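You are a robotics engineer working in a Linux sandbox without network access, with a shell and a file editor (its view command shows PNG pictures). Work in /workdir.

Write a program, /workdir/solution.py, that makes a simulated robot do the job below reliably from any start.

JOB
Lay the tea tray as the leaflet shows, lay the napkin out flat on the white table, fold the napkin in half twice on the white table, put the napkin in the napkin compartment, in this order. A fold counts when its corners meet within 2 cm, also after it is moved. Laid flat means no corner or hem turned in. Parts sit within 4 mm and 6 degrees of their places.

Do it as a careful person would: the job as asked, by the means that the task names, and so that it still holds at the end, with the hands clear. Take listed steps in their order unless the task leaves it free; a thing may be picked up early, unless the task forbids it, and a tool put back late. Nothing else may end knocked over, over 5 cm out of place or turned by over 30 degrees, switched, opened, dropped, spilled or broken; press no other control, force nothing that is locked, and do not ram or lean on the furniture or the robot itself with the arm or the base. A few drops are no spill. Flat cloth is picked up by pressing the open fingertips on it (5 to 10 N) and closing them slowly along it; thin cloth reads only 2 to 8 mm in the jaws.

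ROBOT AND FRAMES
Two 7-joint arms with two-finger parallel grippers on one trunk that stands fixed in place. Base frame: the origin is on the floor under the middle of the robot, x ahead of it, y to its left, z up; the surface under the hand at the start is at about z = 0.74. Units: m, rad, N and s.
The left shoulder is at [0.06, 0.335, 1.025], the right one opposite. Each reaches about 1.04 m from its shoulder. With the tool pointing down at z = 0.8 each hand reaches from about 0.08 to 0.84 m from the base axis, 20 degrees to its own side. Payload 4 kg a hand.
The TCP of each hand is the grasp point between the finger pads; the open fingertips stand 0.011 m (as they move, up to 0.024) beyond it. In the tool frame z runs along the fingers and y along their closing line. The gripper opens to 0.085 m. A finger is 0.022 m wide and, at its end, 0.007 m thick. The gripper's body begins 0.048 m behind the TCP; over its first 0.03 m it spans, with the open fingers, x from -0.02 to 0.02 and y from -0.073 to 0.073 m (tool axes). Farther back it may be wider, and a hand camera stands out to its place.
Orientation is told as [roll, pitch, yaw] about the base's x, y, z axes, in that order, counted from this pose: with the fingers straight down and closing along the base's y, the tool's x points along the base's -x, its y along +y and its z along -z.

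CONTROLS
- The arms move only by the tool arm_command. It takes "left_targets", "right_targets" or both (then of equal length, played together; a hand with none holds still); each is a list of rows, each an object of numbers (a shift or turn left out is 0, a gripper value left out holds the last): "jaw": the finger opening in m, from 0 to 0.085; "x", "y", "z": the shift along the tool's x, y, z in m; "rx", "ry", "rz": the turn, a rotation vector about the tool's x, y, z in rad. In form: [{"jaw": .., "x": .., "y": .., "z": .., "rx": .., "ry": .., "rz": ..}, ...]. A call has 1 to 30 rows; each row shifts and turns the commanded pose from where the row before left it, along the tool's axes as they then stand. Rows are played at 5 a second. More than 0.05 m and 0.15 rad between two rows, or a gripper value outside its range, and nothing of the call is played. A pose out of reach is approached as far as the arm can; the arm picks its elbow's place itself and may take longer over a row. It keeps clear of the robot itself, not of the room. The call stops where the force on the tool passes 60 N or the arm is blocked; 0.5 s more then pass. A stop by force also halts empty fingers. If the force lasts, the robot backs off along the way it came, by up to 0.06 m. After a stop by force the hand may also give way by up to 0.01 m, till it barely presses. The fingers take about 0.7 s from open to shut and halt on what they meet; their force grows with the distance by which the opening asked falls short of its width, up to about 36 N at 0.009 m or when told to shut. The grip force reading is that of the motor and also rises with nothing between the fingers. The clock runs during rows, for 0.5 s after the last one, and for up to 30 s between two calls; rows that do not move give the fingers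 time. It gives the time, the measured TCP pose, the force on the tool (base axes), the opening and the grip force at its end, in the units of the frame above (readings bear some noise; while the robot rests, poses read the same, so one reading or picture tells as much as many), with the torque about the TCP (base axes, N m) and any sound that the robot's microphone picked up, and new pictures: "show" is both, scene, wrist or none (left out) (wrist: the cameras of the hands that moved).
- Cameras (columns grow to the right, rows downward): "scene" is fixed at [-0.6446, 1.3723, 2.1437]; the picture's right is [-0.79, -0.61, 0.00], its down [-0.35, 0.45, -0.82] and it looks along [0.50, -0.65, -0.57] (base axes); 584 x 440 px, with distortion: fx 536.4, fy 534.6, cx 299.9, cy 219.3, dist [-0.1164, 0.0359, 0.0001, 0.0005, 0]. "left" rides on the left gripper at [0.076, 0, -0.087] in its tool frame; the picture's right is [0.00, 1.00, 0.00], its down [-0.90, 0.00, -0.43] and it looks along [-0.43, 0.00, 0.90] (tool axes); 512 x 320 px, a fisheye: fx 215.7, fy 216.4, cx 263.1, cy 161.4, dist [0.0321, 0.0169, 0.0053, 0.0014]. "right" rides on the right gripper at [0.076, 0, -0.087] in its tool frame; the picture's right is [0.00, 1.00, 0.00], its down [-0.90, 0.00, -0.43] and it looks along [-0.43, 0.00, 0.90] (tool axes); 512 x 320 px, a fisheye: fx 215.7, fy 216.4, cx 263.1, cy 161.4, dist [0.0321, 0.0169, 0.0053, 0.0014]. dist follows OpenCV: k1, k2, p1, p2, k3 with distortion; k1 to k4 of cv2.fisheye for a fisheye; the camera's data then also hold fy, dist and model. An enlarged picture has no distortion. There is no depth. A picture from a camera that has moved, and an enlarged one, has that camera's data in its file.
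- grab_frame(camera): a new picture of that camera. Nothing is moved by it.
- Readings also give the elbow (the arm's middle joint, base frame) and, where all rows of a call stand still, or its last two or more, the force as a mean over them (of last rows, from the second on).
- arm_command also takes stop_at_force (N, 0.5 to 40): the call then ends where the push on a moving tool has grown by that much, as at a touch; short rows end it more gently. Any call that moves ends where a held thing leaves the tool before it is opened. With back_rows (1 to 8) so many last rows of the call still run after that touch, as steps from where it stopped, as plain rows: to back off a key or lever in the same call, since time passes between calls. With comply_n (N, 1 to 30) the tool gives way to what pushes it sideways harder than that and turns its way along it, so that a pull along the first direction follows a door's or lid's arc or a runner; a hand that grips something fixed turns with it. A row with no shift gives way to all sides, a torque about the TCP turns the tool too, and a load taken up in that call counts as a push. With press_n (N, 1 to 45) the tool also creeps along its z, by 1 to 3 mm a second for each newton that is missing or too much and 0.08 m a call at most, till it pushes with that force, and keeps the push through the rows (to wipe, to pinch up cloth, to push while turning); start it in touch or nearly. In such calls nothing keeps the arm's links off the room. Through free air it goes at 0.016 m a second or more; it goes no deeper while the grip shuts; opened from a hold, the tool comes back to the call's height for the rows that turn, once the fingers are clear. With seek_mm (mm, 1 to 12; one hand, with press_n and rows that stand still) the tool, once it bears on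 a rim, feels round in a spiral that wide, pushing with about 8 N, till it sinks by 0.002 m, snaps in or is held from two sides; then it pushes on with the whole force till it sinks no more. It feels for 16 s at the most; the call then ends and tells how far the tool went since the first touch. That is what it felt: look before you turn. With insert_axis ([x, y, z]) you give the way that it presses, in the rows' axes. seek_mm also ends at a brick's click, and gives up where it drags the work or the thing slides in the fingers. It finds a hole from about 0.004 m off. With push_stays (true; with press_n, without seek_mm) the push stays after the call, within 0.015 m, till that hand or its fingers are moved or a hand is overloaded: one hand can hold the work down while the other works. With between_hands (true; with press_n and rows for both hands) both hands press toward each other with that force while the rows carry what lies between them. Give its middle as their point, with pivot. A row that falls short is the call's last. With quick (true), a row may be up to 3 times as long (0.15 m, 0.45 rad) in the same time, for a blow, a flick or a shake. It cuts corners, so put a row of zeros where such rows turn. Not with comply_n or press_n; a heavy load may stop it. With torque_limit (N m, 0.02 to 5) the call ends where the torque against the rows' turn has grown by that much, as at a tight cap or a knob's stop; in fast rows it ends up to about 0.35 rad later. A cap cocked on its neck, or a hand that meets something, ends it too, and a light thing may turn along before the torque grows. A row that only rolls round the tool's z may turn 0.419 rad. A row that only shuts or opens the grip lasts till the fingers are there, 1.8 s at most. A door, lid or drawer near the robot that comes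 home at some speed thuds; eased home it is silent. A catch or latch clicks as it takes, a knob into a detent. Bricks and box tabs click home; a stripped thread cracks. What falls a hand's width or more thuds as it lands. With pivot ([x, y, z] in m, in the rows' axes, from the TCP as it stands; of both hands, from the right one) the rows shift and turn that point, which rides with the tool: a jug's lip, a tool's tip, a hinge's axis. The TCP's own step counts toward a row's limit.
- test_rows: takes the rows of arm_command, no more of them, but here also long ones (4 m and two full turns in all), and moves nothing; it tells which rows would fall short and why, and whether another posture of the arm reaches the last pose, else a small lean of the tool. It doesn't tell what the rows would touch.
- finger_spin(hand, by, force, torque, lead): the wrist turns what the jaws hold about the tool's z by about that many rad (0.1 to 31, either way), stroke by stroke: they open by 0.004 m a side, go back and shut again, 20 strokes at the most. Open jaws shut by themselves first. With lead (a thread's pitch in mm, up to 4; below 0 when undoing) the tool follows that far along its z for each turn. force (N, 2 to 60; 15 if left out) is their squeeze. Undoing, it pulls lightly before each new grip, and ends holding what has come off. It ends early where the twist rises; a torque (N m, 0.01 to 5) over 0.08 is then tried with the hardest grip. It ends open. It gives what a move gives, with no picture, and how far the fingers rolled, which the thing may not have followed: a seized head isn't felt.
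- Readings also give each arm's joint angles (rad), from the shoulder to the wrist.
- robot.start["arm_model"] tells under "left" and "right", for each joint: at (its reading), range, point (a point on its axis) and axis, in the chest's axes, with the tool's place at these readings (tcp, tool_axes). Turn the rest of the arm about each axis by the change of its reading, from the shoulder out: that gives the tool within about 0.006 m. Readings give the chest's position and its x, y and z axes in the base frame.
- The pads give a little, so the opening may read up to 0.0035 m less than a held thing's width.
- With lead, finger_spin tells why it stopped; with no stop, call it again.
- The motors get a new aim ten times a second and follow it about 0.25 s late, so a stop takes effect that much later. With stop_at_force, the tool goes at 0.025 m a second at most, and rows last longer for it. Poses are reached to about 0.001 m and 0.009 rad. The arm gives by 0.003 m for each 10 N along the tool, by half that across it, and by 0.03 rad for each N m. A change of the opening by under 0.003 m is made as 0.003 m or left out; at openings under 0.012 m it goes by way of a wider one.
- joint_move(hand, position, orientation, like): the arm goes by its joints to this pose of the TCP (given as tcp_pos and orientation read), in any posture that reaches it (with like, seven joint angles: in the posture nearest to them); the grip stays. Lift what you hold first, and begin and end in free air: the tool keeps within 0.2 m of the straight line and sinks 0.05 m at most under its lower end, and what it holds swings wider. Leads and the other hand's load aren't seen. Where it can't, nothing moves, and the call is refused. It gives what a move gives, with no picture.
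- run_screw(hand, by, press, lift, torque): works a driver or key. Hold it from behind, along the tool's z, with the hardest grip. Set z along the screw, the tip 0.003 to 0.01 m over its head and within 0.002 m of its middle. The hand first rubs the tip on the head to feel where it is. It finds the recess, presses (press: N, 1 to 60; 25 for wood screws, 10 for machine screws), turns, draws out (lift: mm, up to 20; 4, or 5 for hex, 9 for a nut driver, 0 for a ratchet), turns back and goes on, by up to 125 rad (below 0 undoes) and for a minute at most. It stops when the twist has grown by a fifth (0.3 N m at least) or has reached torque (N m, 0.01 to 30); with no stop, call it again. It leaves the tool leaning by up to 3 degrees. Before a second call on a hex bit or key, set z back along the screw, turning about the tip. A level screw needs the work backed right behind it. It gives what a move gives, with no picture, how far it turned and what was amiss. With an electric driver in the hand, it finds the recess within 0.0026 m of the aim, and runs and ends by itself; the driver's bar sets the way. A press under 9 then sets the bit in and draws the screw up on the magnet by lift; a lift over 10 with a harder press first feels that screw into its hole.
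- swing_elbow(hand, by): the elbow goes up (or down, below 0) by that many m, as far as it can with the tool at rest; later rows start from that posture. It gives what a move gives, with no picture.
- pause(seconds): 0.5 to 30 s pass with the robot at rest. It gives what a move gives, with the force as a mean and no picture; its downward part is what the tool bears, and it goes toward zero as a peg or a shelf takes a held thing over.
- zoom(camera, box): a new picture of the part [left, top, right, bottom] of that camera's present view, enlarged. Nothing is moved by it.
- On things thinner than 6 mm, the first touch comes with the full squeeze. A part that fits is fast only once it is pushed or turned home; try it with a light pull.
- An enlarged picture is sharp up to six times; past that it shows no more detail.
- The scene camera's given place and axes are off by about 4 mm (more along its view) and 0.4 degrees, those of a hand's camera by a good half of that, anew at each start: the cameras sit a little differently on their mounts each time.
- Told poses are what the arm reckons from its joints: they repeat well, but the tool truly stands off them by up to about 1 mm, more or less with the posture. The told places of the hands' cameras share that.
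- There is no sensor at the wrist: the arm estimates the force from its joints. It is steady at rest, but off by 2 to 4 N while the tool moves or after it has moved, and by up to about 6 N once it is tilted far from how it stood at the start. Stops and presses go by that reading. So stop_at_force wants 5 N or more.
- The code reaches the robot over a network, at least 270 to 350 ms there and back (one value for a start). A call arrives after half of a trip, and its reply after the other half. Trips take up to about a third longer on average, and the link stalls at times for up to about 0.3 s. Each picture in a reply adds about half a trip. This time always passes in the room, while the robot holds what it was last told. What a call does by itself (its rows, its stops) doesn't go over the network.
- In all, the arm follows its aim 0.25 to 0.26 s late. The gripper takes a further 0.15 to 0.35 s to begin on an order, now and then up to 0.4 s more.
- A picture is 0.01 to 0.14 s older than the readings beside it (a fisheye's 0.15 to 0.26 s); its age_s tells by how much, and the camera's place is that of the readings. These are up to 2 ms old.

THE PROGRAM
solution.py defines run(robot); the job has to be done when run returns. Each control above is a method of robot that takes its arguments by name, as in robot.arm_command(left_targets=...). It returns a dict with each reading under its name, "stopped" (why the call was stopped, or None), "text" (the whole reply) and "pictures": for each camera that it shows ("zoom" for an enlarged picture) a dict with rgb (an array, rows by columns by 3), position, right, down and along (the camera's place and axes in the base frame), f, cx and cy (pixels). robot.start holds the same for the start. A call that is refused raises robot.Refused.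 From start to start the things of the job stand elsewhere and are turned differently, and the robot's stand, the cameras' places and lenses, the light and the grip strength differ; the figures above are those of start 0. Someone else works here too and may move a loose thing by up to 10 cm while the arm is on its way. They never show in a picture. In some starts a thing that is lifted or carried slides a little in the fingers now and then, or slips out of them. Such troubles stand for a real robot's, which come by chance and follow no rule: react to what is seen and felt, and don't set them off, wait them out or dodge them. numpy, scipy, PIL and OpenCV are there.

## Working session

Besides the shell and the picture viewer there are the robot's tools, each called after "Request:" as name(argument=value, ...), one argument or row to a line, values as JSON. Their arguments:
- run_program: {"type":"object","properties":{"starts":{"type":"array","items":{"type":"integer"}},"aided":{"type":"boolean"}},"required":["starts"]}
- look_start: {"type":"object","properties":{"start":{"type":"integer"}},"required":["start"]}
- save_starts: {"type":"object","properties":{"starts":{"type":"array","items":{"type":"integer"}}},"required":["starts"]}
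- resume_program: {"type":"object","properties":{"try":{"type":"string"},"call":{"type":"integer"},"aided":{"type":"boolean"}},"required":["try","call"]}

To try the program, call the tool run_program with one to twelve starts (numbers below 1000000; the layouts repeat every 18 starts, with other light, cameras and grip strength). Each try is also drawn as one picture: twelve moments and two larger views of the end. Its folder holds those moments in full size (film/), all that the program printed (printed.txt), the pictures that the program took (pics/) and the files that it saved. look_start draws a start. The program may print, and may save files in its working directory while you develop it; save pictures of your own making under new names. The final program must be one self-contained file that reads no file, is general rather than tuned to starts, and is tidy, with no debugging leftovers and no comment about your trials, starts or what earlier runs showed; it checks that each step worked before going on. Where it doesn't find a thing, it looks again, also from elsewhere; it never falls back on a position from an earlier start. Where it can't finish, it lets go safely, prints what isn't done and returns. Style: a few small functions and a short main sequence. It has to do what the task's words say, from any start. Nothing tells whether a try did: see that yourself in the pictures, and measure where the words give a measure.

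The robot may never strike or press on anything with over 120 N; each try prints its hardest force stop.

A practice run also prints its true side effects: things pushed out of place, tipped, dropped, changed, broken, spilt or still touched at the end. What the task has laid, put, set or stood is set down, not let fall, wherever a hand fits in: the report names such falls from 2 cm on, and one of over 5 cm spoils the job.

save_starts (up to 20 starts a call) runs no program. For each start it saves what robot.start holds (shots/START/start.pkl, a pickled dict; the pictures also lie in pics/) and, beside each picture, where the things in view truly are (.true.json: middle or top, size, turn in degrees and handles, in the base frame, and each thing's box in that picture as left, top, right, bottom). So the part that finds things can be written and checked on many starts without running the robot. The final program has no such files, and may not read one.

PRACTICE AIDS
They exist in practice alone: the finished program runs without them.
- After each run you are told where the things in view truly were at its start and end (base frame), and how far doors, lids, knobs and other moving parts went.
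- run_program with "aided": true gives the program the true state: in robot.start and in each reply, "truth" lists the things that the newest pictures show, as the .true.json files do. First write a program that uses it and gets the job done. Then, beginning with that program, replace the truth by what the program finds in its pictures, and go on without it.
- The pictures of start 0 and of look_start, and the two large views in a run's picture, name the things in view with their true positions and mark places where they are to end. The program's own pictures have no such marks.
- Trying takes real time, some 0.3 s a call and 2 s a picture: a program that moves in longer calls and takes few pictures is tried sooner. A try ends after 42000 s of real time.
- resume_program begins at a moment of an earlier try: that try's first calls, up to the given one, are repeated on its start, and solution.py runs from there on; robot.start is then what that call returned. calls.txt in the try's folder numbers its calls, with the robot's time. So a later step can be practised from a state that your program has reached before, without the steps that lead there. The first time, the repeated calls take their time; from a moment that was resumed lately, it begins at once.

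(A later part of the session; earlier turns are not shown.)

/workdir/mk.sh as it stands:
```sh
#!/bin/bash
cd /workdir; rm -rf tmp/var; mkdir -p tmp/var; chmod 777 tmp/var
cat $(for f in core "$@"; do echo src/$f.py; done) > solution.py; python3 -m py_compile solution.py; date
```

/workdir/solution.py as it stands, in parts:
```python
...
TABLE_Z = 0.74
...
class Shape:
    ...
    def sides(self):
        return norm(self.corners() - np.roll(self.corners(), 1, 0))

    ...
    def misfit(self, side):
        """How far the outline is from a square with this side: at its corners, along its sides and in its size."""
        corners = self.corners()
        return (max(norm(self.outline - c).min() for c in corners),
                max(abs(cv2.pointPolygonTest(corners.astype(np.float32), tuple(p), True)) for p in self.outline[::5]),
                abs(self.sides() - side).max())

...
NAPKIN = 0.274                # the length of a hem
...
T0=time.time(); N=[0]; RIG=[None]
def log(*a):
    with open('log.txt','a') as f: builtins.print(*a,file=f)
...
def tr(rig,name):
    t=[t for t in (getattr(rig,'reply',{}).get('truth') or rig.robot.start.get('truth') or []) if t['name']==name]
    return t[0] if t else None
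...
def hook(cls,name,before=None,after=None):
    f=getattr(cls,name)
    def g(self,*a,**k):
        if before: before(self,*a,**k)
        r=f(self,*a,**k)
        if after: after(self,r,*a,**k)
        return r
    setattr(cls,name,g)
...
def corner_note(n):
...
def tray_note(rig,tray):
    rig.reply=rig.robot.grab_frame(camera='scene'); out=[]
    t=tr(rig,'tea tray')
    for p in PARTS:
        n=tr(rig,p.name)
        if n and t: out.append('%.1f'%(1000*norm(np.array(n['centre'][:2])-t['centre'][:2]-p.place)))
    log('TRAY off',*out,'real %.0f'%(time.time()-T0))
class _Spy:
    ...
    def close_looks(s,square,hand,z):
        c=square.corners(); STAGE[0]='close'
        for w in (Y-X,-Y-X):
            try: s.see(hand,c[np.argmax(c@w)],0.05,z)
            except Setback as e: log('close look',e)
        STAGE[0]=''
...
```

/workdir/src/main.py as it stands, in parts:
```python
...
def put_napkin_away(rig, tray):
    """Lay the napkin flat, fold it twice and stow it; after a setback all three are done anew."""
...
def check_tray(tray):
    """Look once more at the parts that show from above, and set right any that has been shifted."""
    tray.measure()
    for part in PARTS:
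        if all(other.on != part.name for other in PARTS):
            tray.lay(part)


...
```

```bash
cd /workdir && cp -r src src_ctx11 && cat > src/m7.py <<'EOF'


_run=run
def _faults(s,square):
    over = square.sides() - NAPKIN / 2
    n=tr(s.rig,'napkin')
    log('CHECK',np.round(1000*np.array((over.max(), (over[:2] + over[2:]).max() / 2, -over.min(), square.misfit(NAPKIN / 2)[0])),1).tolist(),'leeway',s.leeway,corner_note(n) if n else '')
hook(Folder,'check_folds',before=_faults)
TR=[None]
hook(Tray,'__init__',after=lambda s,r,*a: TR.__setitem__(0,s))
hook(Folder,'__init__',before=lambda s,rig,*a: tray_note(rig,TR[0]))
hook(Folder,'spread',after=lambda s,r: log('FLAT real %.0f'%(time.time()-T0)))
hook(Folder,'fold_twice',after=lambda s,r,*a: close_looks(s,r,'left',TABLE_Z+0.003))
hook(Folder,'stow',after=lambda s,r,*a: log('DONE real %.0f'%(time.time()-T0)))
def run(robot):
    CAP[0]=5400
    try:
        _run(robot)
        log('FIRST END real %.0f'%(time.time()-T0))
        while TR[0] and time.time()-T0<3600:
            put_napkin_away(RIG[0],TR[0])
            check_tray(TR[0])
    except Setback as e:
        log('SETBACK',e)
    except TimeUp:
        log('TIME UP')
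    if TR[0]: tray_note(RIG[0],TR[0])
EOF
./mk.sh tray cloth fold main hooks m7 && python3 -m pyflakes solution.py | head
```

```text
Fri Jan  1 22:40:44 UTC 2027
python3.13: No module named pyflakes
```

Request:
run_program(
  starts=[109,112,114,117,120,123,108,113,122,118,119,124],
  aided=true,
)

```text
start 109: the program ran to its end; ended at 1453 s after 581 calls; force stops 0; side effects: none; picture: runs/069_start109/film.png
truly, at the start (base frame, m): coaster middle [0.567, -0.6, 0.748], turned -93.0 degrees; teacup middle [0.569, -0.435, 0.773], turned -3.0 degrees; teacup cover middle [0.773, -0.37, 0.753], turned 66.0 degrees; sugar pot middle [0.772, -0.468, 0.761], turned 69.0 degrees; sugar pot lid middle [0.459, -0.358, 0.753], turned 23.0 degrees; creamer middle [0.488, -0.432, 0.766], turned -80.0 degrees; napkin middle [0.568, 0.082, 0.759], its own corners [[0.606, 0.104, 0.741], [0.562, 0.174, 0.755], [0.485, 0.065, 0.741], [0.655, 0.055, 0.754]], 23% lying open; white table top [0.745, 0.02, 0.74], turned 90.0 degrees; napkin compartment top [0.545, -0.18, 0.746], turned -90.0 degrees; tea tray middle [0.605, -0.18, 0.749], turned -90.0 degrees
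truly, at the end (base frame, m): coaster middle [0.71, -0.251, 0.754], turned -32.0 degrees; teacup middle [0.71, -0.25, 0.788], turned -3.0 degrees; teacup cover middle [0.71, -0.25, 0.828], turned 66.0 degrees; sugar pot middle [0.709, -0.175, 0.767], turned 71.0 degrees; sugar pot lid middle [0.708, -0.176, 0.795], turned 23.0 degrees; creamer middle [0.709, -0.105, 0.772], turned -91.0 degrees; napkin middle [0.517, 0.27, 0.749], its own corners [[0.48, 0.228, 0.741], [0.538, 0.11, 0.741], [0.548, 0.201, 0.744], [0.538, 0.423, 0.758]], 42% lying open; white table top [0.745, 0.02, 0.74], turned 90.0 degrees; napkin compartment top [0.545, -0.18, 0.746], turned -90.0 degrees; tea tray middle [0.605, -0.18, 0.749], turned -90.0 degrees

start 112: the program ran to its end; ended at 1401 s after 493 calls; force stops 0; side effects: none; picture: runs/069_start112/film.png
truly, at the start (base frame, m): coaster middle [0.405, -0.452, 0.748], turned 19.0 degrees; teacup middle [0.485, -0.381, 0.773], turned 88.0 degrees; teacup cover middle [0.544, -0.584, 0.753], turned -167.0 degrees; sugar pot middle [0.667, -0.355, 0.761], turned -56.0 degrees; sugar pot lid middle [0.629, -0.443, 0.753], turned 61.0 degrees; creamer middle [0.726, -0.475, 0.766], turned 172.0 degrees; napkin middle [0.47, 0.114, 0.755], its own corners [[0.527, 0.142, 0.741], [0.562, 0.179, 0.754], [0.421, 0.19, 0.741], [0.51, 0.068, 0.741]], 24% lying open; white table top [0.695, 0.02, 0.74], turned 90.0 degrees; napkin compartment top [0.495, -0.18, 0.746], turned -90.0 degrees; tea tray middle [0.555, -0.18, 0.749], turned -90.0 degrees; leaflet middle [0.882, -0.079, 0.873], turned -98.0 degrees
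truly, at the end (base frame, m): coaster middle [0.66, -0.25, 0.754], turned 19.0 degrees; teacup middle [0.66, -0.251, 0.788], turned 89.0 degrees; teacup cover middle [0.66, -0.251, 0.828], turned -167.0 degrees; sugar pot middle [0.66, -0.175, 0.767], turned -56.0 degrees; sugar pot lid middle [0.659, -0.176, 0.795], turned 61.0 degrees; creamer middle [0.66, -0.104, 0.772], turned -90.0 degrees; napkin middle [0.692, 0.183, 0.751], its own corners [[0.628, 0.192, 0.741], [0.692, 0.019, 0.742], [0.577, 0.179, 0.751], [0.691, 0.301, 0.741]], 30% lying open; white table top [0.695, 0.02, 0.74], turned 90.0 degrees; napkin compartment top [0.495, -0.18, 0.746], turned -90.0 degrees; leaflet middle [0.882, -0.079, 0.873], turned -98.0 degrees; tea tray middle [0.555, -0.18, 0.749], turned -90.0 degrees

start 114: the program ran to its end; ended at 1548 s after 672 calls; force stops 0; side effects: none; picture: runs/069_start114/film.png
truly, at the start (base frame, m): coaster middle [0.442, -0.368, 0.748], turned 110.0 degrees; teacup middle [0.564, -0.359, 0.773], turned 159.0 degrees; teacup cover middle [0.468, -0.464, 0.753], turned 102.0 degrees; sugar pot middle [0.672, -0.334, 0.761], turned 48.0 degrees; sugar pot lid middle [0.71, -0.468, 0.753], turned -171.0 degrees; creamer middle [0.552, -0.527, 0.766], turned 165.0 degrees; napkin middle [0.6, 0.237, 0.759], its own corners [[0.65, 0.242, 0.741], [0.605, 0.327, 0.741], [0.568, 0.289, 0.764], [0.624, 0.123, 0.742]], 20% lying open; white table top [0.695, 0.07, 0.74], turned 90.0 degrees; napkin compartment top [0.495, -0.13, 0.746], turned -90.0 degrees; tea tray middle [0.555, -0.13, 0.749], turned -90.0 degrees
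truly, at the end (base frame, m): coaster middle [0.659, -0.201, 0.754], turned 110.0 degrees; teacup middle [0.66, -0.2, 0.788], turned 159.0 degrees; teacup cover middle [0.66, -0.2, 0.828], turned 103.0 degrees; sugar pot middle [0.659, -0.125, 0.767], turned 48.0 degrees; sugar pot lid middle [0.659, -0.125, 0.795], turned -171.0 degrees; creamer middle [0.658, -0.055, 0.772], turned -90.0 degrees; napkin middle [0.482, -0.135, 0.754], its own corners [[0.43, -0.054, 0.751], [0.463, -0.188, 0.746], [0.42, -0.07, 0.753], [0.426, -0.059, 0.752]], 24% lying open; white table top [0.695, 0.07, 0.74], turned 90.0 degrees; napkin compartment top [0.494, -0.13, 0.746], turned -90.0 degrees; tea tray middle [0.555, -0.13, 0.749], turned -90.0 degrees; leaflet middle [0.862, -0.029, 0.873], turned -94.0 degrees

start 117: the program ran to its end; ended at 1464 s after 622 calls; force stops 0; side effects: none; picture: runs/069_start117/film.png
truly, at the start (base frame, m): coaster middle [0.509, -0.327, 0.748], turned -88.0 degrees; teacup middle [0.65, -0.315, 0.773], turned -100.0 degrees; teacup cover middle [0.425, -0.523, 0.753], turned -146.0 degrees; sugar pot middle [0.548, -0.449, 0.761], turned -147.0 degrees; sugar pot lid middle [0.751, -0.512, 0.753], turned 20.0 degrees; creamer middle [0.893, -0.309, 0.766], turned 158.0 degrees; napkin middle [0.536, 0.14, 0.758], its own corners [[0.586, 0.166, 0.741], [0.542, 0.241, 0.741], [0.456, 0.149, 0.741], [0.618, 0.098, 0.741]], 25% lying open; white table top [0.745, 0.07, 0.74], turned 90.0 degrees; napkin compartment top [0.545, -0.13, 0.746], turned -90.0 degrees; tea tray middle [0.605, -0.13, 0.749], turned -90.0 degrees
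truly, at the end (base frame, m): coaster middle [0.71, -0.201, 0.754], turned -87.0 degrees; teacup middle [0.71, -0.2, 0.788], turned -100.0 degrees; teacup cover middle [0.71, -0.201, 0.828], turned -150.0 degrees; sugar pot middle [0.709, -0.125, 0.767], turned -145.0 degrees; sugar pot lid middle [0.709, -0.125, 0.795], turned 20.0 degrees; creamer middle [0.71, -0.055, 0.772], turned -90.0 degrees; napkin middle [0.517, 0.318, 0.756], its own corners [[0.547, 0.269, 0.741], [0.532, 0.156, 0.742], [0.57, 0.252, 0.746], [0.535, 0.465, 0.748]], 30% lying open; white table top [0.745, 0.07, 0.74], turned 90.0 degrees; napkin compartment top [0.545, -0.13, 0.746], turned -90.0 degrees; tea tray middle [0.605, -0.13, 0.749], turned -90.0 degrees

start 120: the program ran to its end; ended at 1334 s after 553 calls; force stops 1, the hardest at 70 N; side effects: none; picture: runs/069_start120/film.png
truly, at the start (base frame, m): coaster middle [0.543, -0.565, 0.748], turned -109.0 degrees; teacup middle [0.568, -0.47, 0.773], turned 114.0 degrees; teacup cover middle [0.372, -0.51, 0.753], turned 176.0 degrees; sugar pot middle [0.716, -0.43, 0.761], turned 135.0 degrees; sugar pot lid middle [0.648, -0.561, 0.753], turned 82.0 degrees; creamer middle [0.4, -0.396, 0.766], turned -74.0 degrees; napkin middle [0.49, 0.098, 0.764], its own corners [[0.541, 0.122, 0.741], [0.493, 0.183, 0.76], [0.429, 0.166, 0.743], [0.544, 0.082, 0.757]], 21% lying open; white table top [0.645, -0.03, 0.74], turned 90.0 degrees; napkin compartment top [0.445, -0.23, 0.746], turned -90.0 degrees; tea tray middle [0.505, -0.23, 0.749], turned -90.0 degrees; leaflet middle [0.842, -0.164, 0.873], turned -93.0 degrees
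truly, at the end (base frame, m): coaster middle [0.609, -0.302, 0.754], turned -113.0 degrees; teacup middle [0.609, -0.301, 0.788], turned 113.0 degrees; teacup cover middle [0.609, -0.301, 0.828], turned 176.0 degrees; sugar pot middle [0.609, -0.226, 0.767], turned 135.0 degrees; sugar pot lid middle [0.609, -0.226, 0.795], turned 82.0 degrees; creamer middle [0.608, -0.156, 0.772], turned -90.0 degrees; napkin middle [0.442, -0.233, 0.756], its own corners [[0.377, -0.169, 0.754], [0.379, -0.161, 0.756], [0.372, -0.163, 0.75], [0.444, -0.285, 0.746]], 24% lying open; white table top [0.645, -0.03, 0.74], turned 90.0 degrees; napkin compartment top [0.445, -0.23, 0.746], turned -90.0 degrees; tea tray middle [0.505, -0.23, 0.749], turned -90.0 degrees; leaflet middle [0.842, -0.164, 0.873], turned -93.0 degrees

start 123: the program ran to its end; ended at 1350 s after 515 calls; force stops 0; side effects: none; picture: runs/069_start123/film.png
truly, at the start (base frame, m): coaster middle [0.424, -0.34, 0.748], turned 112.0 degrees; teacup middle [0.604, -0.312, 0.773], turned -99.0 degrees; teacup cover middle [0.551, -0.484, 0.753], turned 41.0 degrees; sugar pot middle [0.701, -0.327, 0.761], turned -15.0 degrees; sugar pot lid middle [0.701, -0.432, 0.753], turned -28.0 degrees; creamer middle [0.518, -0.314, 0.766], turned 140.0 degrees; napkin middle [0.578, 0.247, 0.758], its own corners [[0.629, 0.278, 0.741], [0.56, 0.322, 0.755], [0.515, 0.309, 0.741], [0.614, 0.235, 0.741]], 20% lying open; white table top [0.695, 0.07, 0.74], turned 90.0 degrees; napkin compartment top [0.495, -0.13, 0.746], turned -90.0 degrees; tea tray middle [0.555, -0.13, 0.749], turned -90.0 degrees; leaflet middle [0.879, 0.001, 0.873], turned -77.0 degrees
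truly, at the end (base frame, m): coaster middle [0.658, -0.202, 0.754], turned 112.0 degrees; teacup middle [0.66, -0.202, 0.788], turned -99.0 degrees; teacup cover middle [0.66, -0.201, 0.828], turned 41.0 degrees; sugar pot middle [0.658, -0.126, 0.767], turned -15.0 degrees; sugar pot lid middle [0.659, -0.126, 0.795], turned -28.0 degrees; creamer middle [0.658, -0.058, 0.772], turned -90.0 degrees; napkin middle [0.481, -0.126, 0.754], its own corners [[0.428, -0.058, 0.754], [0.42, -0.076, 0.747], [0.429, -0.052, 0.748], [0.424, -0.059, 0.754]], 24% lying open; white table top [0.695, 0.07, 0.74], turned 90.0 degrees; napkin compartment top [0.494, -0.13, 0.746], turned -90.0 degrees; tea tray middle [0.555, -0.13, 0.749], turned -90.0 degrees; leaflet middle [0.879, 0.001, 0.873], turned -77.0 degrees

start 108: the program ran to its end; ended at 1240 s after 521 calls; force stops 0; side effects: none; picture: runs/069_start108/film.png
truly, at the start (base frame, m): coaster middle [0.31, -0.322, 0.748], turned 69.0 degrees; teacup middle [0.455, -0.35, 0.773], turned 64.0 degrees; teacup cover middle [0.455, -0.486, 0.753], turned 114.0 degrees; sugar pot middle [0.655, -0.3, 0.761], turned -74.0 degrees; sugar pot lid middle [0.302, -0.48, 0.753], turned 175.0 degrees; creamer middle [0.635, -0.384, 0.766], turned 82.0 degrees; napkin middle [0.447, 0.116, 0.761], its own corners [[0.492, 0.134, 0.741], [0.442, 0.212, 0.745], [0.367, 0.141, 0.741], [0.504, 0.073, 0.741]], 21% lying open; white table top [0.595, 0.07, 0.74], turned 90.0 degrees; napkin compartment top [0.395, -0.13, 0.746], turned -90.0 degrees; tea tray middle [0.455, -0.13, 0.749], turned -90.0 degrees; leaflet middle [0.773, 0.061, 0.873], turned -95.0 degrees
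truly, at the end (base frame, m): coaster middle [0.559, -0.201, 0.754], turned 129.0 degrees; teacup middle [0.56, -0.201, 0.788], turned 75.0 degrees; teacup cover middle [0.559, -0.201, 0.828], turned 114.0 degrees; sugar pot middle [0.559, -0.125, 0.767], turned -75.0 degrees; sugar pot lid middle [0.56, -0.124, 0.795], turned 175.0 degrees; creamer middle [0.558, -0.055, 0.772], turned -90.0 degrees; napkin middle [0.386, -0.121, 0.749], its own corners [[0.318, -0.063, 0.756], [0.334, -0.071, 0.753], [0.322, -0.058, 0.753], [0.327, -0.061, 0.748]], 26% lying open; white table top [0.595, 0.07, 0.74], turned 90.0 degrees; napkin compartment top [0.394, -0.13, 0.746], turned -90.0 degrees; tea tray middle [0.455, -0.13, 0.749], turned -90.0 degrees; leaflet middle [0.773, 0.061, 0.873], turned -95.0 degrees

start 113: the program ran to its end; ended at 1547 s after 589 calls; force stops 0; side effects: none; picture: runs/069_start113/film.png
truly, at the start (base frame, m): coaster middle [0.348, -0.352, 0.748], turned 33.0 degrees; teacup middle [0.452, -0.306, 0.773], turned 22.0 degrees; teacup cover middle [0.317, -0.481, 0.753], turned -88.0 degrees; sugar pot middle [0.55, -0.309, 0.761], turned -9.0 degrees; sugar pot lid middle [0.614, -0.463, 0.753], turned 15.0 degrees; creamer middle [0.39, -0.471, 0.766], turned -130.0 degrees; napkin middle [0.411, 0.18, 0.762], its own corners [[0.465, 0.207, 0.741], [0.393, 0.261, 0.753], [0.35, 0.23, 0.741], [0.453, 0.183, 0.77]], 19% lying open; white table top [0.595, 0.07, 0.74], turned 90.0 degrees; napkin compartment top [0.395, -0.13, 0.746], turned -90.0 degrees; leaflet middle [0.791, -0.004, 0.873], turned -81.0 degrees; tea tray middle [0.455, -0.13, 0.749], turned -90.0 degrees
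truly, at the end (base frame, m): coaster middle [0.559, -0.201, 0.754], turned 33.0 degrees; teacup middle [0.56, -0.201, 0.788], turned 22.0 degrees; teacup cover middle [0.559, -0.202, 0.828], turned -88.0 degrees; sugar pot middle [0.558, -0.125, 0.767], turned -9.0 degrees; sugar pot lid middle [0.559, -0.126, 0.795], turned 16.0 degrees; creamer middle [0.39, -0.471, 0.766], turned -130.0 degrees; napkin middle [0.464, 0.336, 0.75], its own corners [[0.471, 0.191, 0.745], [0.54, 0.37, 0.742], [0.49, 0.42, 0.741], [0.381, 0.23, 0.763]], 38% lying open; white table top [0.595, 0.07, 0.74], turned 90.0 degrees; napkin compartment top [0.394, -0.13, 0.746], turned -90.0 degrees; tea tray middle [0.455, -0.13, 0.749], turned -90.0 degrees

start 122: the program ran to its end; ended at 1632 s after 636 calls; force stops 0; side effects: none; picture: runs/069_start122/film.png
truly, at the start (base frame, m): coaster middle [0.329, -0.363, 0.748], turned -114.0 degrees; teacup middle [0.715, -0.354, 0.773], turned -164.0 degrees; teacup cover middle [0.391, -0.474, 0.753], turned 169.0 degrees; sugar pot middle [0.52, -0.403, 0.761], turned 62.0 degrees; sugar pot lid middle [0.422, -0.603, 0.753], turned 0.0 degrees; creamer middle [0.501, -0.56, 0.766], turned 145.0 degrees; napkin middle [0.494, 0.122, 0.758], its own corners [[0.535, 0.169, 0.741], [0.501, 0.224, 0.741], [0.412, 0.097, 0.741], [0.596, 0.047, 0.741]], 26% lying open; white table top [0.595, 0.02, 0.74], turned 90.0 degrees; napkin compartment top [0.395, -0.18, 0.746], turned -90.0 degrees; leaflet middle [0.78, -0.065, 0.873], turned -99.0 degrees; tea tray middle [0.455, -0.18, 0.749], turned -90.0 degrees
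truly, at the end (base frame, m): coaster middle [0.559, -0.251, 0.754], turned -114.0 degrees; teacup middle [0.559, -0.253, 0.788], turned -164.0 degrees; teacup cover middle [0.559, -0.252, 0.828], turned 169.0 degrees; sugar pot middle [0.557, -0.176, 0.767], turned 61.0 degrees; sugar pot lid middle [0.558, -0.176, 0.795], turned 0.0 degrees; creamer middle [0.558, -0.105, 0.772], turned -90.0 degrees; napkin middle [0.472, 0.139, 0.742], its own corners [[0.336, 0.278, 0.741], [0.608, 0.273, 0.741], [0.608, 0.002, 0.742], [0.338, 0.013, 0.744]], 99% lying open; white table top [0.595, 0.02, 0.74], turned 90.0 degrees; napkin compartment top [0.394, -0.18, 0.746], turned -90.0 degrees; leaflet middle [0.78, -0.065, 0.873], turned -99.0 degrees; tea tray middle [0.455, -0.18, 0.749], turned -90.0 degrees

start 118: the program ran to its end; ended at 3071 s after 1400 calls; force stops 72, the hardest at 69 N; side effects: none; picture: runs/069_start118/film.png
truly, at the start (base frame, m): coaster middle [0.501, -0.371, 0.748], turned 152.0 degrees; teacup middle [0.406, -0.492, 0.773], turned 65.0 degrees; teacup cover middle [0.585, -0.502, 0.753], turned -44.0 degrees; sugar pot middle [0.619, -0.294, 0.761], turned -8.0 degrees; sugar pot lid middle [0.682, -0.468, 0.753], turned -154.0 degrees; creamer middle [0.386, -0.398, 0.766], turned 34.0 degrees; napkin middle [0.499, 0.202, 0.759], its own corners [[0.547, 0.233, 0.741], [0.515, 0.319, 0.759], [0.427, 0.17, 0.741], [0.555, 0.15, 0.741]], 21% lying open; white table top [0.645, 0.07, 0.74], turned 90.0 degrees; napkin compartment top [0.445, -0.13, 0.746], turned -90.0 degrees; tea tray middle [0.505, -0.13, 0.749], turned -90.0 degrees; leaflet middle [0.813, -0.147, 0.873], turned -83.0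 degrees
truly, at the end (base frame, m): coaster middle [0.61, -0.202, 0.754], turned 152.0 degrees; teacup middle [0.611, -0.202, 0.788], turned 65.0 degrees; teacup cover middle [0.611, -0.201, 0.828], turned -43.0 degrees; sugar pot middle [0.609, -0.126, 0.767], turned 112.0 degrees; sugar pot lid middle [0.61, -0.126, 0.795], turned -155.0 degrees; creamer middle [0.609, -0.057, 0.772], turned -89.0 degrees; napkin middle [0.428, -0.125, 0.753], its own corners [[0.382, -0.055, 0.753], [0.383, -0.08, 0.755], [0.387, -0.056, 0.756], [0.382, -0.055, 0.75]], 23% lying open; white table top [0.645, 0.07, 0.74], turned 90.0 degrees; napkin compartment top [0.445, -0.13, 0.746], turned -90.0 degrees; tea tray middle [0.505, -0.13, 0.749], turned -90.0 degrees; leaflet middle [0.813, -0.147, 0.873], turned -83.0 degrees

start 119: the program ran to its end; ended at 1529 s after 559 calls; force stops 1, the hardest at 63 N; side effects: none; picture: runs/069_start119/film.png
truly, at the start (base frame, m): coaster middle [0.495, -0.422, 0.748], turned -164.0 degrees; teacup middle [0.682, -0.505, 0.773], turned -80.0 degrees; teacup cover middle [0.427, -0.532, 0.753], turned 66.0 degrees; sugar pot middle [0.569, -0.51, 0.761], turned -166.0 degrees; sugar pot lid middle [0.647, -0.429, 0.753], turned -12.0 degrees; creamer middle [0.535, -0.599, 0.766], turned -174.0 degrees; napkin middle [0.521, 0.013, 0.762], its own corners [[0.576, 0.033, 0.741], [0.522, 0.092, 0.743], [0.476, 0.076, 0.744], [0.513, -0.061, 0.769]], 23% lying open; white table top [0.645, -0.03, 0.74], turned 90.0 degrees; napkin compartment top [0.445, -0.23, 0.746], turned -90.0 degrees; tea tray middle [0.505, -0.23, 0.749], turned -90.0 degrees; leaflet middle [0.828, -0.135, 0.873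], turned -95.0 degrees
truly, at the end (base frame, m): coaster middle [0.609, -0.303, 0.754], turned -164.0 degrees; teacup middle [0.61, -0.302, 0.788], turned -80.0 degrees; teacup cover middle [0.61, -0.302, 0.828], turned 66.0 degrees; sugar pot middle [0.609, -0.226, 0.767], turned -167.0 degrees; sugar pot lid middle [0.609, -0.226, 0.795], turned -12.0 degrees; creamer middle [0.609, -0.156, 0.772], turned -90.0 degrees; napkin middle [0.383, -0.046, 0.754], its own corners [[0.378, -0.105, 0.741], [0.372, -0.109, 0.752], [0.421, -0.057, 0.741], [0.4, -0.096, 0.741]], 21% lying open; white table top [0.645, -0.03, 0.74], turned 90.0 degrees; napkin compartment top [0.445, -0.23, 0.746], turned -90.0 degrees; tea tray middle [0.505, -0.23, 0.749], turned -90.0 degrees

start 124: the program ran to its end; ended at 1298 s after 574 calls; force stops 0; side effects: none; picture: runs/069_start124/film.png
truly, at the start (base frame, m): coaster middle [0.471, -0.326, 0.748], turned 103.0 degrees; teacup middle [0.582, -0.317, 0.773], turned 12.0 degrees; teacup cover middle [0.507, -0.417, 0.753], turned 174.0 degrees; sugar pot middle [0.663, -0.356, 0.761], turned -98.0 degrees; sugar pot lid middle [0.595, -0.467, 0.753], turned -114.0 degrees; creamer middle [0.78, -0.431, 0.766], turned -38.0 degrees; napkin middle [0.634, 0.155, 0.755], its own corners [[0.666, 0.203, 0.741], [0.605, 0.235, 0.749], [0.527, 0.135, 0.747], [0.718, 0.156, 0.762]], 25% lying open; white table top [0.745, 0.07, 0.74], turned 90.0 degrees; napkin compartment top [0.545, -0.13, 0.746], turned -90.0 degrees; tea tray middle [0.605, -0.13, 0.749], turned -90.0 degrees
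truly, at the end (base frame, m): coaster middle [0.709, -0.201, 0.754], turned 104.0 degrees; teacup middle [0.709, -0.202, 0.788], turned 12.0 degrees; teacup cover middle [0.709, -0.202, 0.828], turned 176.0 degrees; sugar pot middle [0.709, -0.125, 0.767], turned -98.0 degrees; sugar pot lid middle [0.71, -0.125, 0.795], turned -114.0 degrees; creamer middle [0.709, -0.056, 0.772], turned -90.0 degrees; napkin middle [0.531, -0.12, 0.754], its own corners [[0.474, -0.059, 0.759], [0.479, -0.059, 0.76], [0.477, -0.06, 0.758], [0.487, -0.065, 0.758]], 23% lying open; white table top [0.745, 0.07, 0.74], turned 90.0 degrees; napkin compartment top [0.544, -0.129, 0.746], turned -90.0 degrees; tea tray middle [0.605, -0.13, 0.749], turned -90.0 degrees; leaflet middle [0.94, 0.004, 0.873], turned -96.0 degrees
```

```bash
cd /workdir && for s in 109 112 114 117 120 123 108 113 122 118 119 124; do echo "== $s"; grep -E "CHECK|DONE|FLAT|PRINT|FIRST|TIME UP|TRAY|SETBACK|DO " runs/069_start$s/log.txt | grep -v "stopped in" | sed -E 's/, /,/g' | awk '/^DO /{printf "%s ", substr($2,1,6); next}{print}' | cut -c1-230 | head -40; done
```

```text
== 109
PRINT Laying the sugar pot: the sugar pot is not where it was
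TRAY off 1.7 2.4 1.7 1.1 0.6 1.1 real 446
untang lay_by lay_by lay_by FLAT real 1995
fold_o fold_t CHECK [2.5,0.2,2.1,2.3] leeway 0.0 SPREAD 6 x [-1,2,0,0] y [-3,1,-1,3] z [9,8,8,8]
stow CHECK [3.8,1.3,8.0,13.0] leeway 0.0 SPREAD 7 x [-1,2,-1,0] y [-2,5,-2,-2] z [10,9,8,7]
PRINT Folding and stowing the napkin: the corners of the folded napkin do not meet
TRAY off 1.7 2.4 2.4 1.1 0.6 1.1 real 2644
untang PRINT Spreading the napkin: the left hand has no proper hold of the napkin
untang PRINT Spreading the napkin: the left hand could not take a corner
untang untang untang TIME UP
TRAY off 1.7 2.4 2.4 1.1 0.6 1.1 real 5422
== 112
TRAY off 2.4 1.7 1.7 1.7 0.4 2.4 real 431
untang untang untang untang PRINT Spreading the napkin: the left hand could not take a corner
untang PRINT Spreading the napkin: the left hand could not take a corner
untang TIME UP
TRAY off 2.4 1.7 1.7 1.7 0.4 2.4 real 5942
== 114
PRINT Laying the creamer: the creamer is not where it was
TRAY off 1.1 2.4 2.4 1.1 1.1 1.2 real 457
untang lay_by lay_by unbend FLAT real 2097
fold_o fold_t CHECK [3.7,0.9,1.9,4.7] leeway 0.0 SPREAD 11 x [-2,1,3,-3] y [-1,-6,3,3] z [10,6,1,1]
stow CHECK [9.2,-2.6,22.4,13.0] leeway 0.0 SPREAD 10 x [-4,-1,4,1] y [0,-2,5,-3] z [11,7,7,6]
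PRINT Folding and stowing the napkin: the corners of the folded napkin do not meet
TRAY off 1.1 2.4 2.4 1.1 1.1 1.2 real 2756
untang lay_by lay_by FLAT real 3528
fold_o fold_t CHECK [3.0,1.1,2.2,4.6] leeway 0.0015 SPREAD 13 x [-3,0,3,-2] y [-4,-4,5,3] z [9,6,2,1]
stow CHECK [9.0,-3.8,28.4,10.0] leeway 0.0015 SPREAD 8 x [-2,-2,2,2] y [2,-2,4,-3] z [10,7,7,6]
PRINT Folding and stowing the napkin: the corners of the folded napkin do not meet
TRAY off 1.1 2.4 2.4 1.1 1.1 1.2 real 4211
untang lay_by FLAT real 4970
fold_o fold_t CHECK [3.1,1.3,2.9,3.3] leeway 0.003 SPREAD 15 x [2,8,-5,-6] y [1,1,1,-4] z [4,7,3,3]
stow CHECK [0.4,-0.7,4.0,6.7] leeway 0.003 open 0.24 hems [6,138,126,13] z [11,6,13,12]
DONE real 5551
PRINT The tray is laid and the folded napkin lies in its compartment.
FIRST END real 5563
TRAY off 1.1 2.4 2.4 1.1 1.1 1.2 real 5564
== 117
PRINT Laying the teacup cover: the teacup cover is not where it was
TRAY off 1.7 2.4 1.7 1.1 1.1 1.7 real 522
untang lay_by lay_by FLAT real 1817
fold_o fold_t CHECK [1.9,-0.2,2.9,2.1] leeway 0.0 SPREAD 9 x [1,4,-2,-3] y [0,-2,1,2] z [8,4,2,1]
stow CHECK [-0.7,-1.3,1.9,4.2] leeway 0.0 SPREAD 7 x [-1,3,1,-2] y [1,0,1,-2] z [13,9,7,7]
DONE real 2509
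PRINT The tray is laid and the folded napkin lies in its compartment.
FIRST END real 2522
TRAY off 1.7 2.4 1.7 1.1 1.1 1.7 real 2523
untang lay_by FLAT real 3145
fold_o fold_t CHECK [1.9,0.4,1.6,5.5] leeway 0.0 SPREAD 13 x [-6,3,-1,4] y [-6,2,1,4] z [9,10,11,6]
stow CHECK [-0.1,-0.8,12.1,12.8] leeway 0.0 open 0.24 hems [79,83,5,13] z [6,8,9,9]
PRINT Folding and stowing the napkin: the corners of the folded napkin do not meet
TRAY off 1.7 2.4 1.7 1.2 1.1 1.1 real 3799
untang PRINT Spreading the napkin: the left hand could not take a corner
untang PRINT Spreading the napkin: the left hand could not take a corner
untang TIME UP
TRAY off 1.7 2.4 1.7 1.1 1.1 1.7 real 5488
== 120
PRINT Laying the coaster: the coaster is not where it was
TRAY off 0.4 1.1 1.1 0.4 0.4 0.6 real 476
untang PRINT Spreading the napkin: the left hand has no proper hold of the napkin
untang lay_by lay_by unbend FLAT real 2582
fold_o fold_t CHECK [8.2,2.6,2.9,7.7] leeway 0.0 SPREAD 18 x [-7,1,1,6] y [-7,5,-2,5] z [8,2,2,1]
stow CHECK [10.6,-3.3,17.8,14.3] leeway 0.0 SPREAD 17 x [-9,1,5,4] y [-7,5,2,1] z [12,8,8,7]
PRINT Folding and stowing the napkin: the corners of the folded napkin do not meet
TRAY off 0.4 1.1 1.1 0.4 0.4 0.6 real 3236
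untang untang untang lay_by FLAT real 4027
fold_o fold_t CHECK [-0.7,-1.2,4.0,6.9] leeway 0.0015 SPREAD 27 x [-4,-3,-11,17] y [-5,2,2,2] z [9,10,1,1]
stow CHECK [-0.9,-4.9,9.0,7.8] leeway 0.0015 open 0.24 hems [134,8,9,142] z [14,16,10,6]
DONE real 4723
PRINT The tray is laid and the folded napkin lies in its compartment.
FIRST END real 4735
TRAY off 0.4 1.1 1.1 0.4 0.4 0.6 real 4735
== 123
TRAY off 0.4 1.4 1.7 0.6 0.4 2.1 real 489
untang untang PRINT Spreading the napkin: the right hand has no proper hold of the napkin
untang lay_by PRINT Spreading the napkin: the left hand has no proper hold of the napkin
lay_by untang lay_by lay_by lay_by unbend FLAT real 4252
fold_o fold_t CHECK [4.7,2.7,1.1,5.2] leeway 0.0 SPREAD 20 x [6,3,-2,-7] y [5,-1,6,-10] z [8,7,1,1]
stow CHECK [0.5,-0.1,7.6,6.5] leeway 0.0 SPREAD 26 x [3,-1,4,-5] y [3,2,9,-15] z [14,14,8,7]
DONE real 4913
PRINT The tray is laid and the folded napkin lies in its compartment.
FIRST END real 4925
TRAY off 0.6 1.4 1.7 0.6 0.4 2.1 real 4926
== 108
TRAY off 1.1 2.6 1.7 1.7 1.7 1.1 real 438
untang PRINT Spreading the napkin: the left hand has no proper hold of the napkin
untang lay_by lay_by FLAT real 2246
fold_o fold_t CHECK [4.0,1.5,1.1,3.1] leeway 0.0 SPREAD 7 x [-1,3,0,-3] y [0,-2,1,0] z [5,5,4,1]
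stow CHECK [5.8,1.3,9.9,9.5] leeway 0.0 SPREAD 8 x [-2,-1,3,1] y [1,1,3,-5] z [9,8,8,7]
DONE real 2917
PRINT The tray is laid and the folded napkin lies in its compartment.
FIRST END real 2930
TRAY off 1.1 1.7 1.7 1.7 1.7 1.1 real 2931
untang lay_by unbend lay_by FLAT real 3819
fold_o fold_t CHECK [6.0,2.7,0.6,5.9] leeway 0.0 SPREAD 22 x [-8,10,-2,0] y [-2,-10,6,7] z [10,10,6,1]
stow CHECK [5.3,1.6,3.2,6.4] leeway 0.0 SPREAD 18 x [-7,9,-3,2] y [0,-8,5,2] z [16,13,13,8]
DONE real 4572
TRAY off 1.1 1.7 1.1 1.1 2.4 1.2 real 4584
== 113
PRINT Laying the sugar pot lid: the sugar pot lid is not where it was
PRINT Laying the sugar pot lid: the sugar pot lid is not where it was
PRINT Laying the sugar pot lid: the sugar pot lid is not where it was
PRINT Laying the sugar pot lid: the sugar pot lid is not where it was
PRINT Laying the sugar pot lid: the sugar pot lid is not where it was
PRINT Laying the sugar pot lid: the sugar pot lid is not where it was
PRINT Laying the sugar pot lid: the sugar pot lid is not where it was
PRINT Laying the sugar pot lid: the sugar pot lid is not where it was
PRINT Stopped,as the sugar pot lid could not be laid. Not done: lay the tea tray; lay the napkin flat,fold it twice and put it in its compartment; check the tray
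FIRST END real 437
TRAY off 1.1 1.7 1.4 1.1 0.4 447.9 real 438
untang lay_by PRINT Spreading the napkin: the left hand has no proper hold of the napkin
lay_by lay_by untang PRINT Spreading the napkin: the left hand has no proper hold of the napkin
untang lay_by lay_by unbend lay_by FLAT real 4210
fold_o fold_t CHECK [4.7,2.2,1.2,2.5] leeway 0.0 SPREAD 8 x [0,4,-2,-2] y [-1,4,-3,-1] z [8,2,2,1]
stow CHECK [2.5,-1.5,26.5,12.7] leeway 0.0 SPREAD 11 x [-2,2,-1,1] y [1,6,-3,-5] z [9,7,7,6]
PRINT Folding and stowing the napkin: the corners of the folded napkin do not meet
TRAY off 1.1 1.7 0.4 1.2 0.4 447.9 real 4954
untang PRINT Spreading the napkin: the left hand has no proper hold of the napkin
untang TIME UP
TRAY off 1.1 1.7 0.4 1.2 0.4 447.9 real 5486
== 122
PRINT Laying the coaster: the coaster is not where it was
TRAY off 0.4 1.1 0.4 1.6 1.2 1.2 real 475
untang untang lay_by lay_by FLAT real 2374
fold_o fold_t CHECK [0.8,0.7,0.5,6.6] leeway 0.0 SPREAD 68 x [9,-3,-5,-3] y [-45,7,14,22] z [3,16,4,1]
stow CHECK [3.7,0.5,10.2,6.9] leeway 0.0 SPREAD 56 x [-6,8,-2,-1] y [-34,18,5,10] z [12,21,17,13]
DONE real 3041
PRINT The tray is laid and the folded napkin lies in its compartment.
FIRST END real 3054
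TRAY off 1.1 1.1 0.4 1.6 0.6 1.2 real 3055
untang PRINT Spreading the napkin: the left hand has no proper hold of the napkin
untang untang lay_by lay_by unbend unbend lay_by lay_by unbend unbend lay_by TIME UP
TRAY off 1.1 1.1 0.4 1.6 0.6 1.2 real 5540
== 118
TRAY off 1.4 2.4 2.6 0.4 1.4 1.1 real 427
untang lay_by FLAT real 1811
fold_o fold_t CHECK [3.9,3.4,0.3,6.7] leeway 0.0 SPREAD 21 x [-1,0,0,1] y [-4,-8,4,8] z [17,15,4,1]
stow CHECK [1.0,-0.8,16.6,9.3] leeway 0.0 SPREAD 26 x [3,-1,-2,-2] y [5,-19,6,6] z [16,15,13,10]
PRINT Folding and stowing the napkin: the corners of the folded napkin do not meet
TRAY off 1.4 2.4 2.6 0.4 1.4 1.1 real 2489
untang untang untang untang untang untang untang untang untang untang untang untang untang untang untang untang untang untang untang untang untang untang untang untang untang untang untang untang untang untang untang untang untang
FIRST END real 3557
TRAY off 1.4 2.4 2.6 0.4 1.4 1.1 real 3558
untang untang untang untang untang untang untang untang untang untang untang untang untang untang untang untang untang untang untang untang untang untang untang untang untang untang untang untang untang untang untang untang untang
TRAY off 1.4 2.4 2.6 0.4 1.4 1.1 real 4665
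== 119
TRAY off 1.1 1.4 1.4 0.4 0.4 0.4 real 428
untang lay_by lay_by unbend unbend unbend lay_by lay_by unbend unbend lay_by lay_by FLAT real 2749
fold_o fold_t CHECK [8.1,2.7,2.7,13.2] leeway 0.0 SPREAD 29 x [-7,-2,6,4] y [-6,-4,-3,13] z [20,12,1,1]
PRINT Folding and stowing the napkin: the corners of the folded napkin do not meet
TRAY off 1.1 1.4 1.4 0.4 0.4 0.4 real 3063
untang PRINT Spreading the napkin: the left hand did not get to its place
untang PRINT Spreading the napkin: the left hand did not get to its place
untang PRINT Spreading the napkin: the right hand did not get to its place
TIME UP
TRAY off 1.1 1.4 1.4 0.4 0.4 0.4 real 5432
== 124
PRINT Laying the teacup cover: the teacup cover is not where it was
TRAY off 1.1 0.4 0.4 0.4 1.4 0.4 real 443
untang lay_by unbend unbend lay_by FLAT real 2062
fold_o fold_t CHECK [3.8,2.5,0.8,1.6] leeway 0.0 SPREAD 11 x [-1,5,0,-3] y [-1,4,-5,2] z [8,3,6,4]
stow CHECK [4.3,0.1,24.4,9.7] leeway 0.0 SPREAD 25 x [-1,4,0,-4] y [17,-7,-2,-7] z [13,13,10,8]
PRINT Folding and stowing the napkin: the corners of the folded napkin do not meet
TRAY off 1.1 0.4 0.4 0.4 1.7 0.4 real 2717
untang PRINT Spreading the napkin: the left hand has no proper hold of the napkin
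untang PRINT Spreading the napkin: the left hand could not take a corner
untang lay_by FLAT real 3896
fold_o fold_t CHECK [5.1,4.5,2.1,8.8] leeway 0.0015 SPREAD 8 x [0,0,0,1] y [-2,-4,4,2] z [5,4,3,1]
stow CHECK [9.1,-0.2,11.8,9.3] leeway 0.0015 SPREAD 14 x [-5,0,-2,8] y [2,2,1,-4] z [19,20,18,18]
DONE real 4618
PRINT The tray is laid and the folded napkin lies in its compartment.
FIRST END real 4629
TRAY off 1.1 0.4 0.4 1.1 1.7 0.4 real 4630
```

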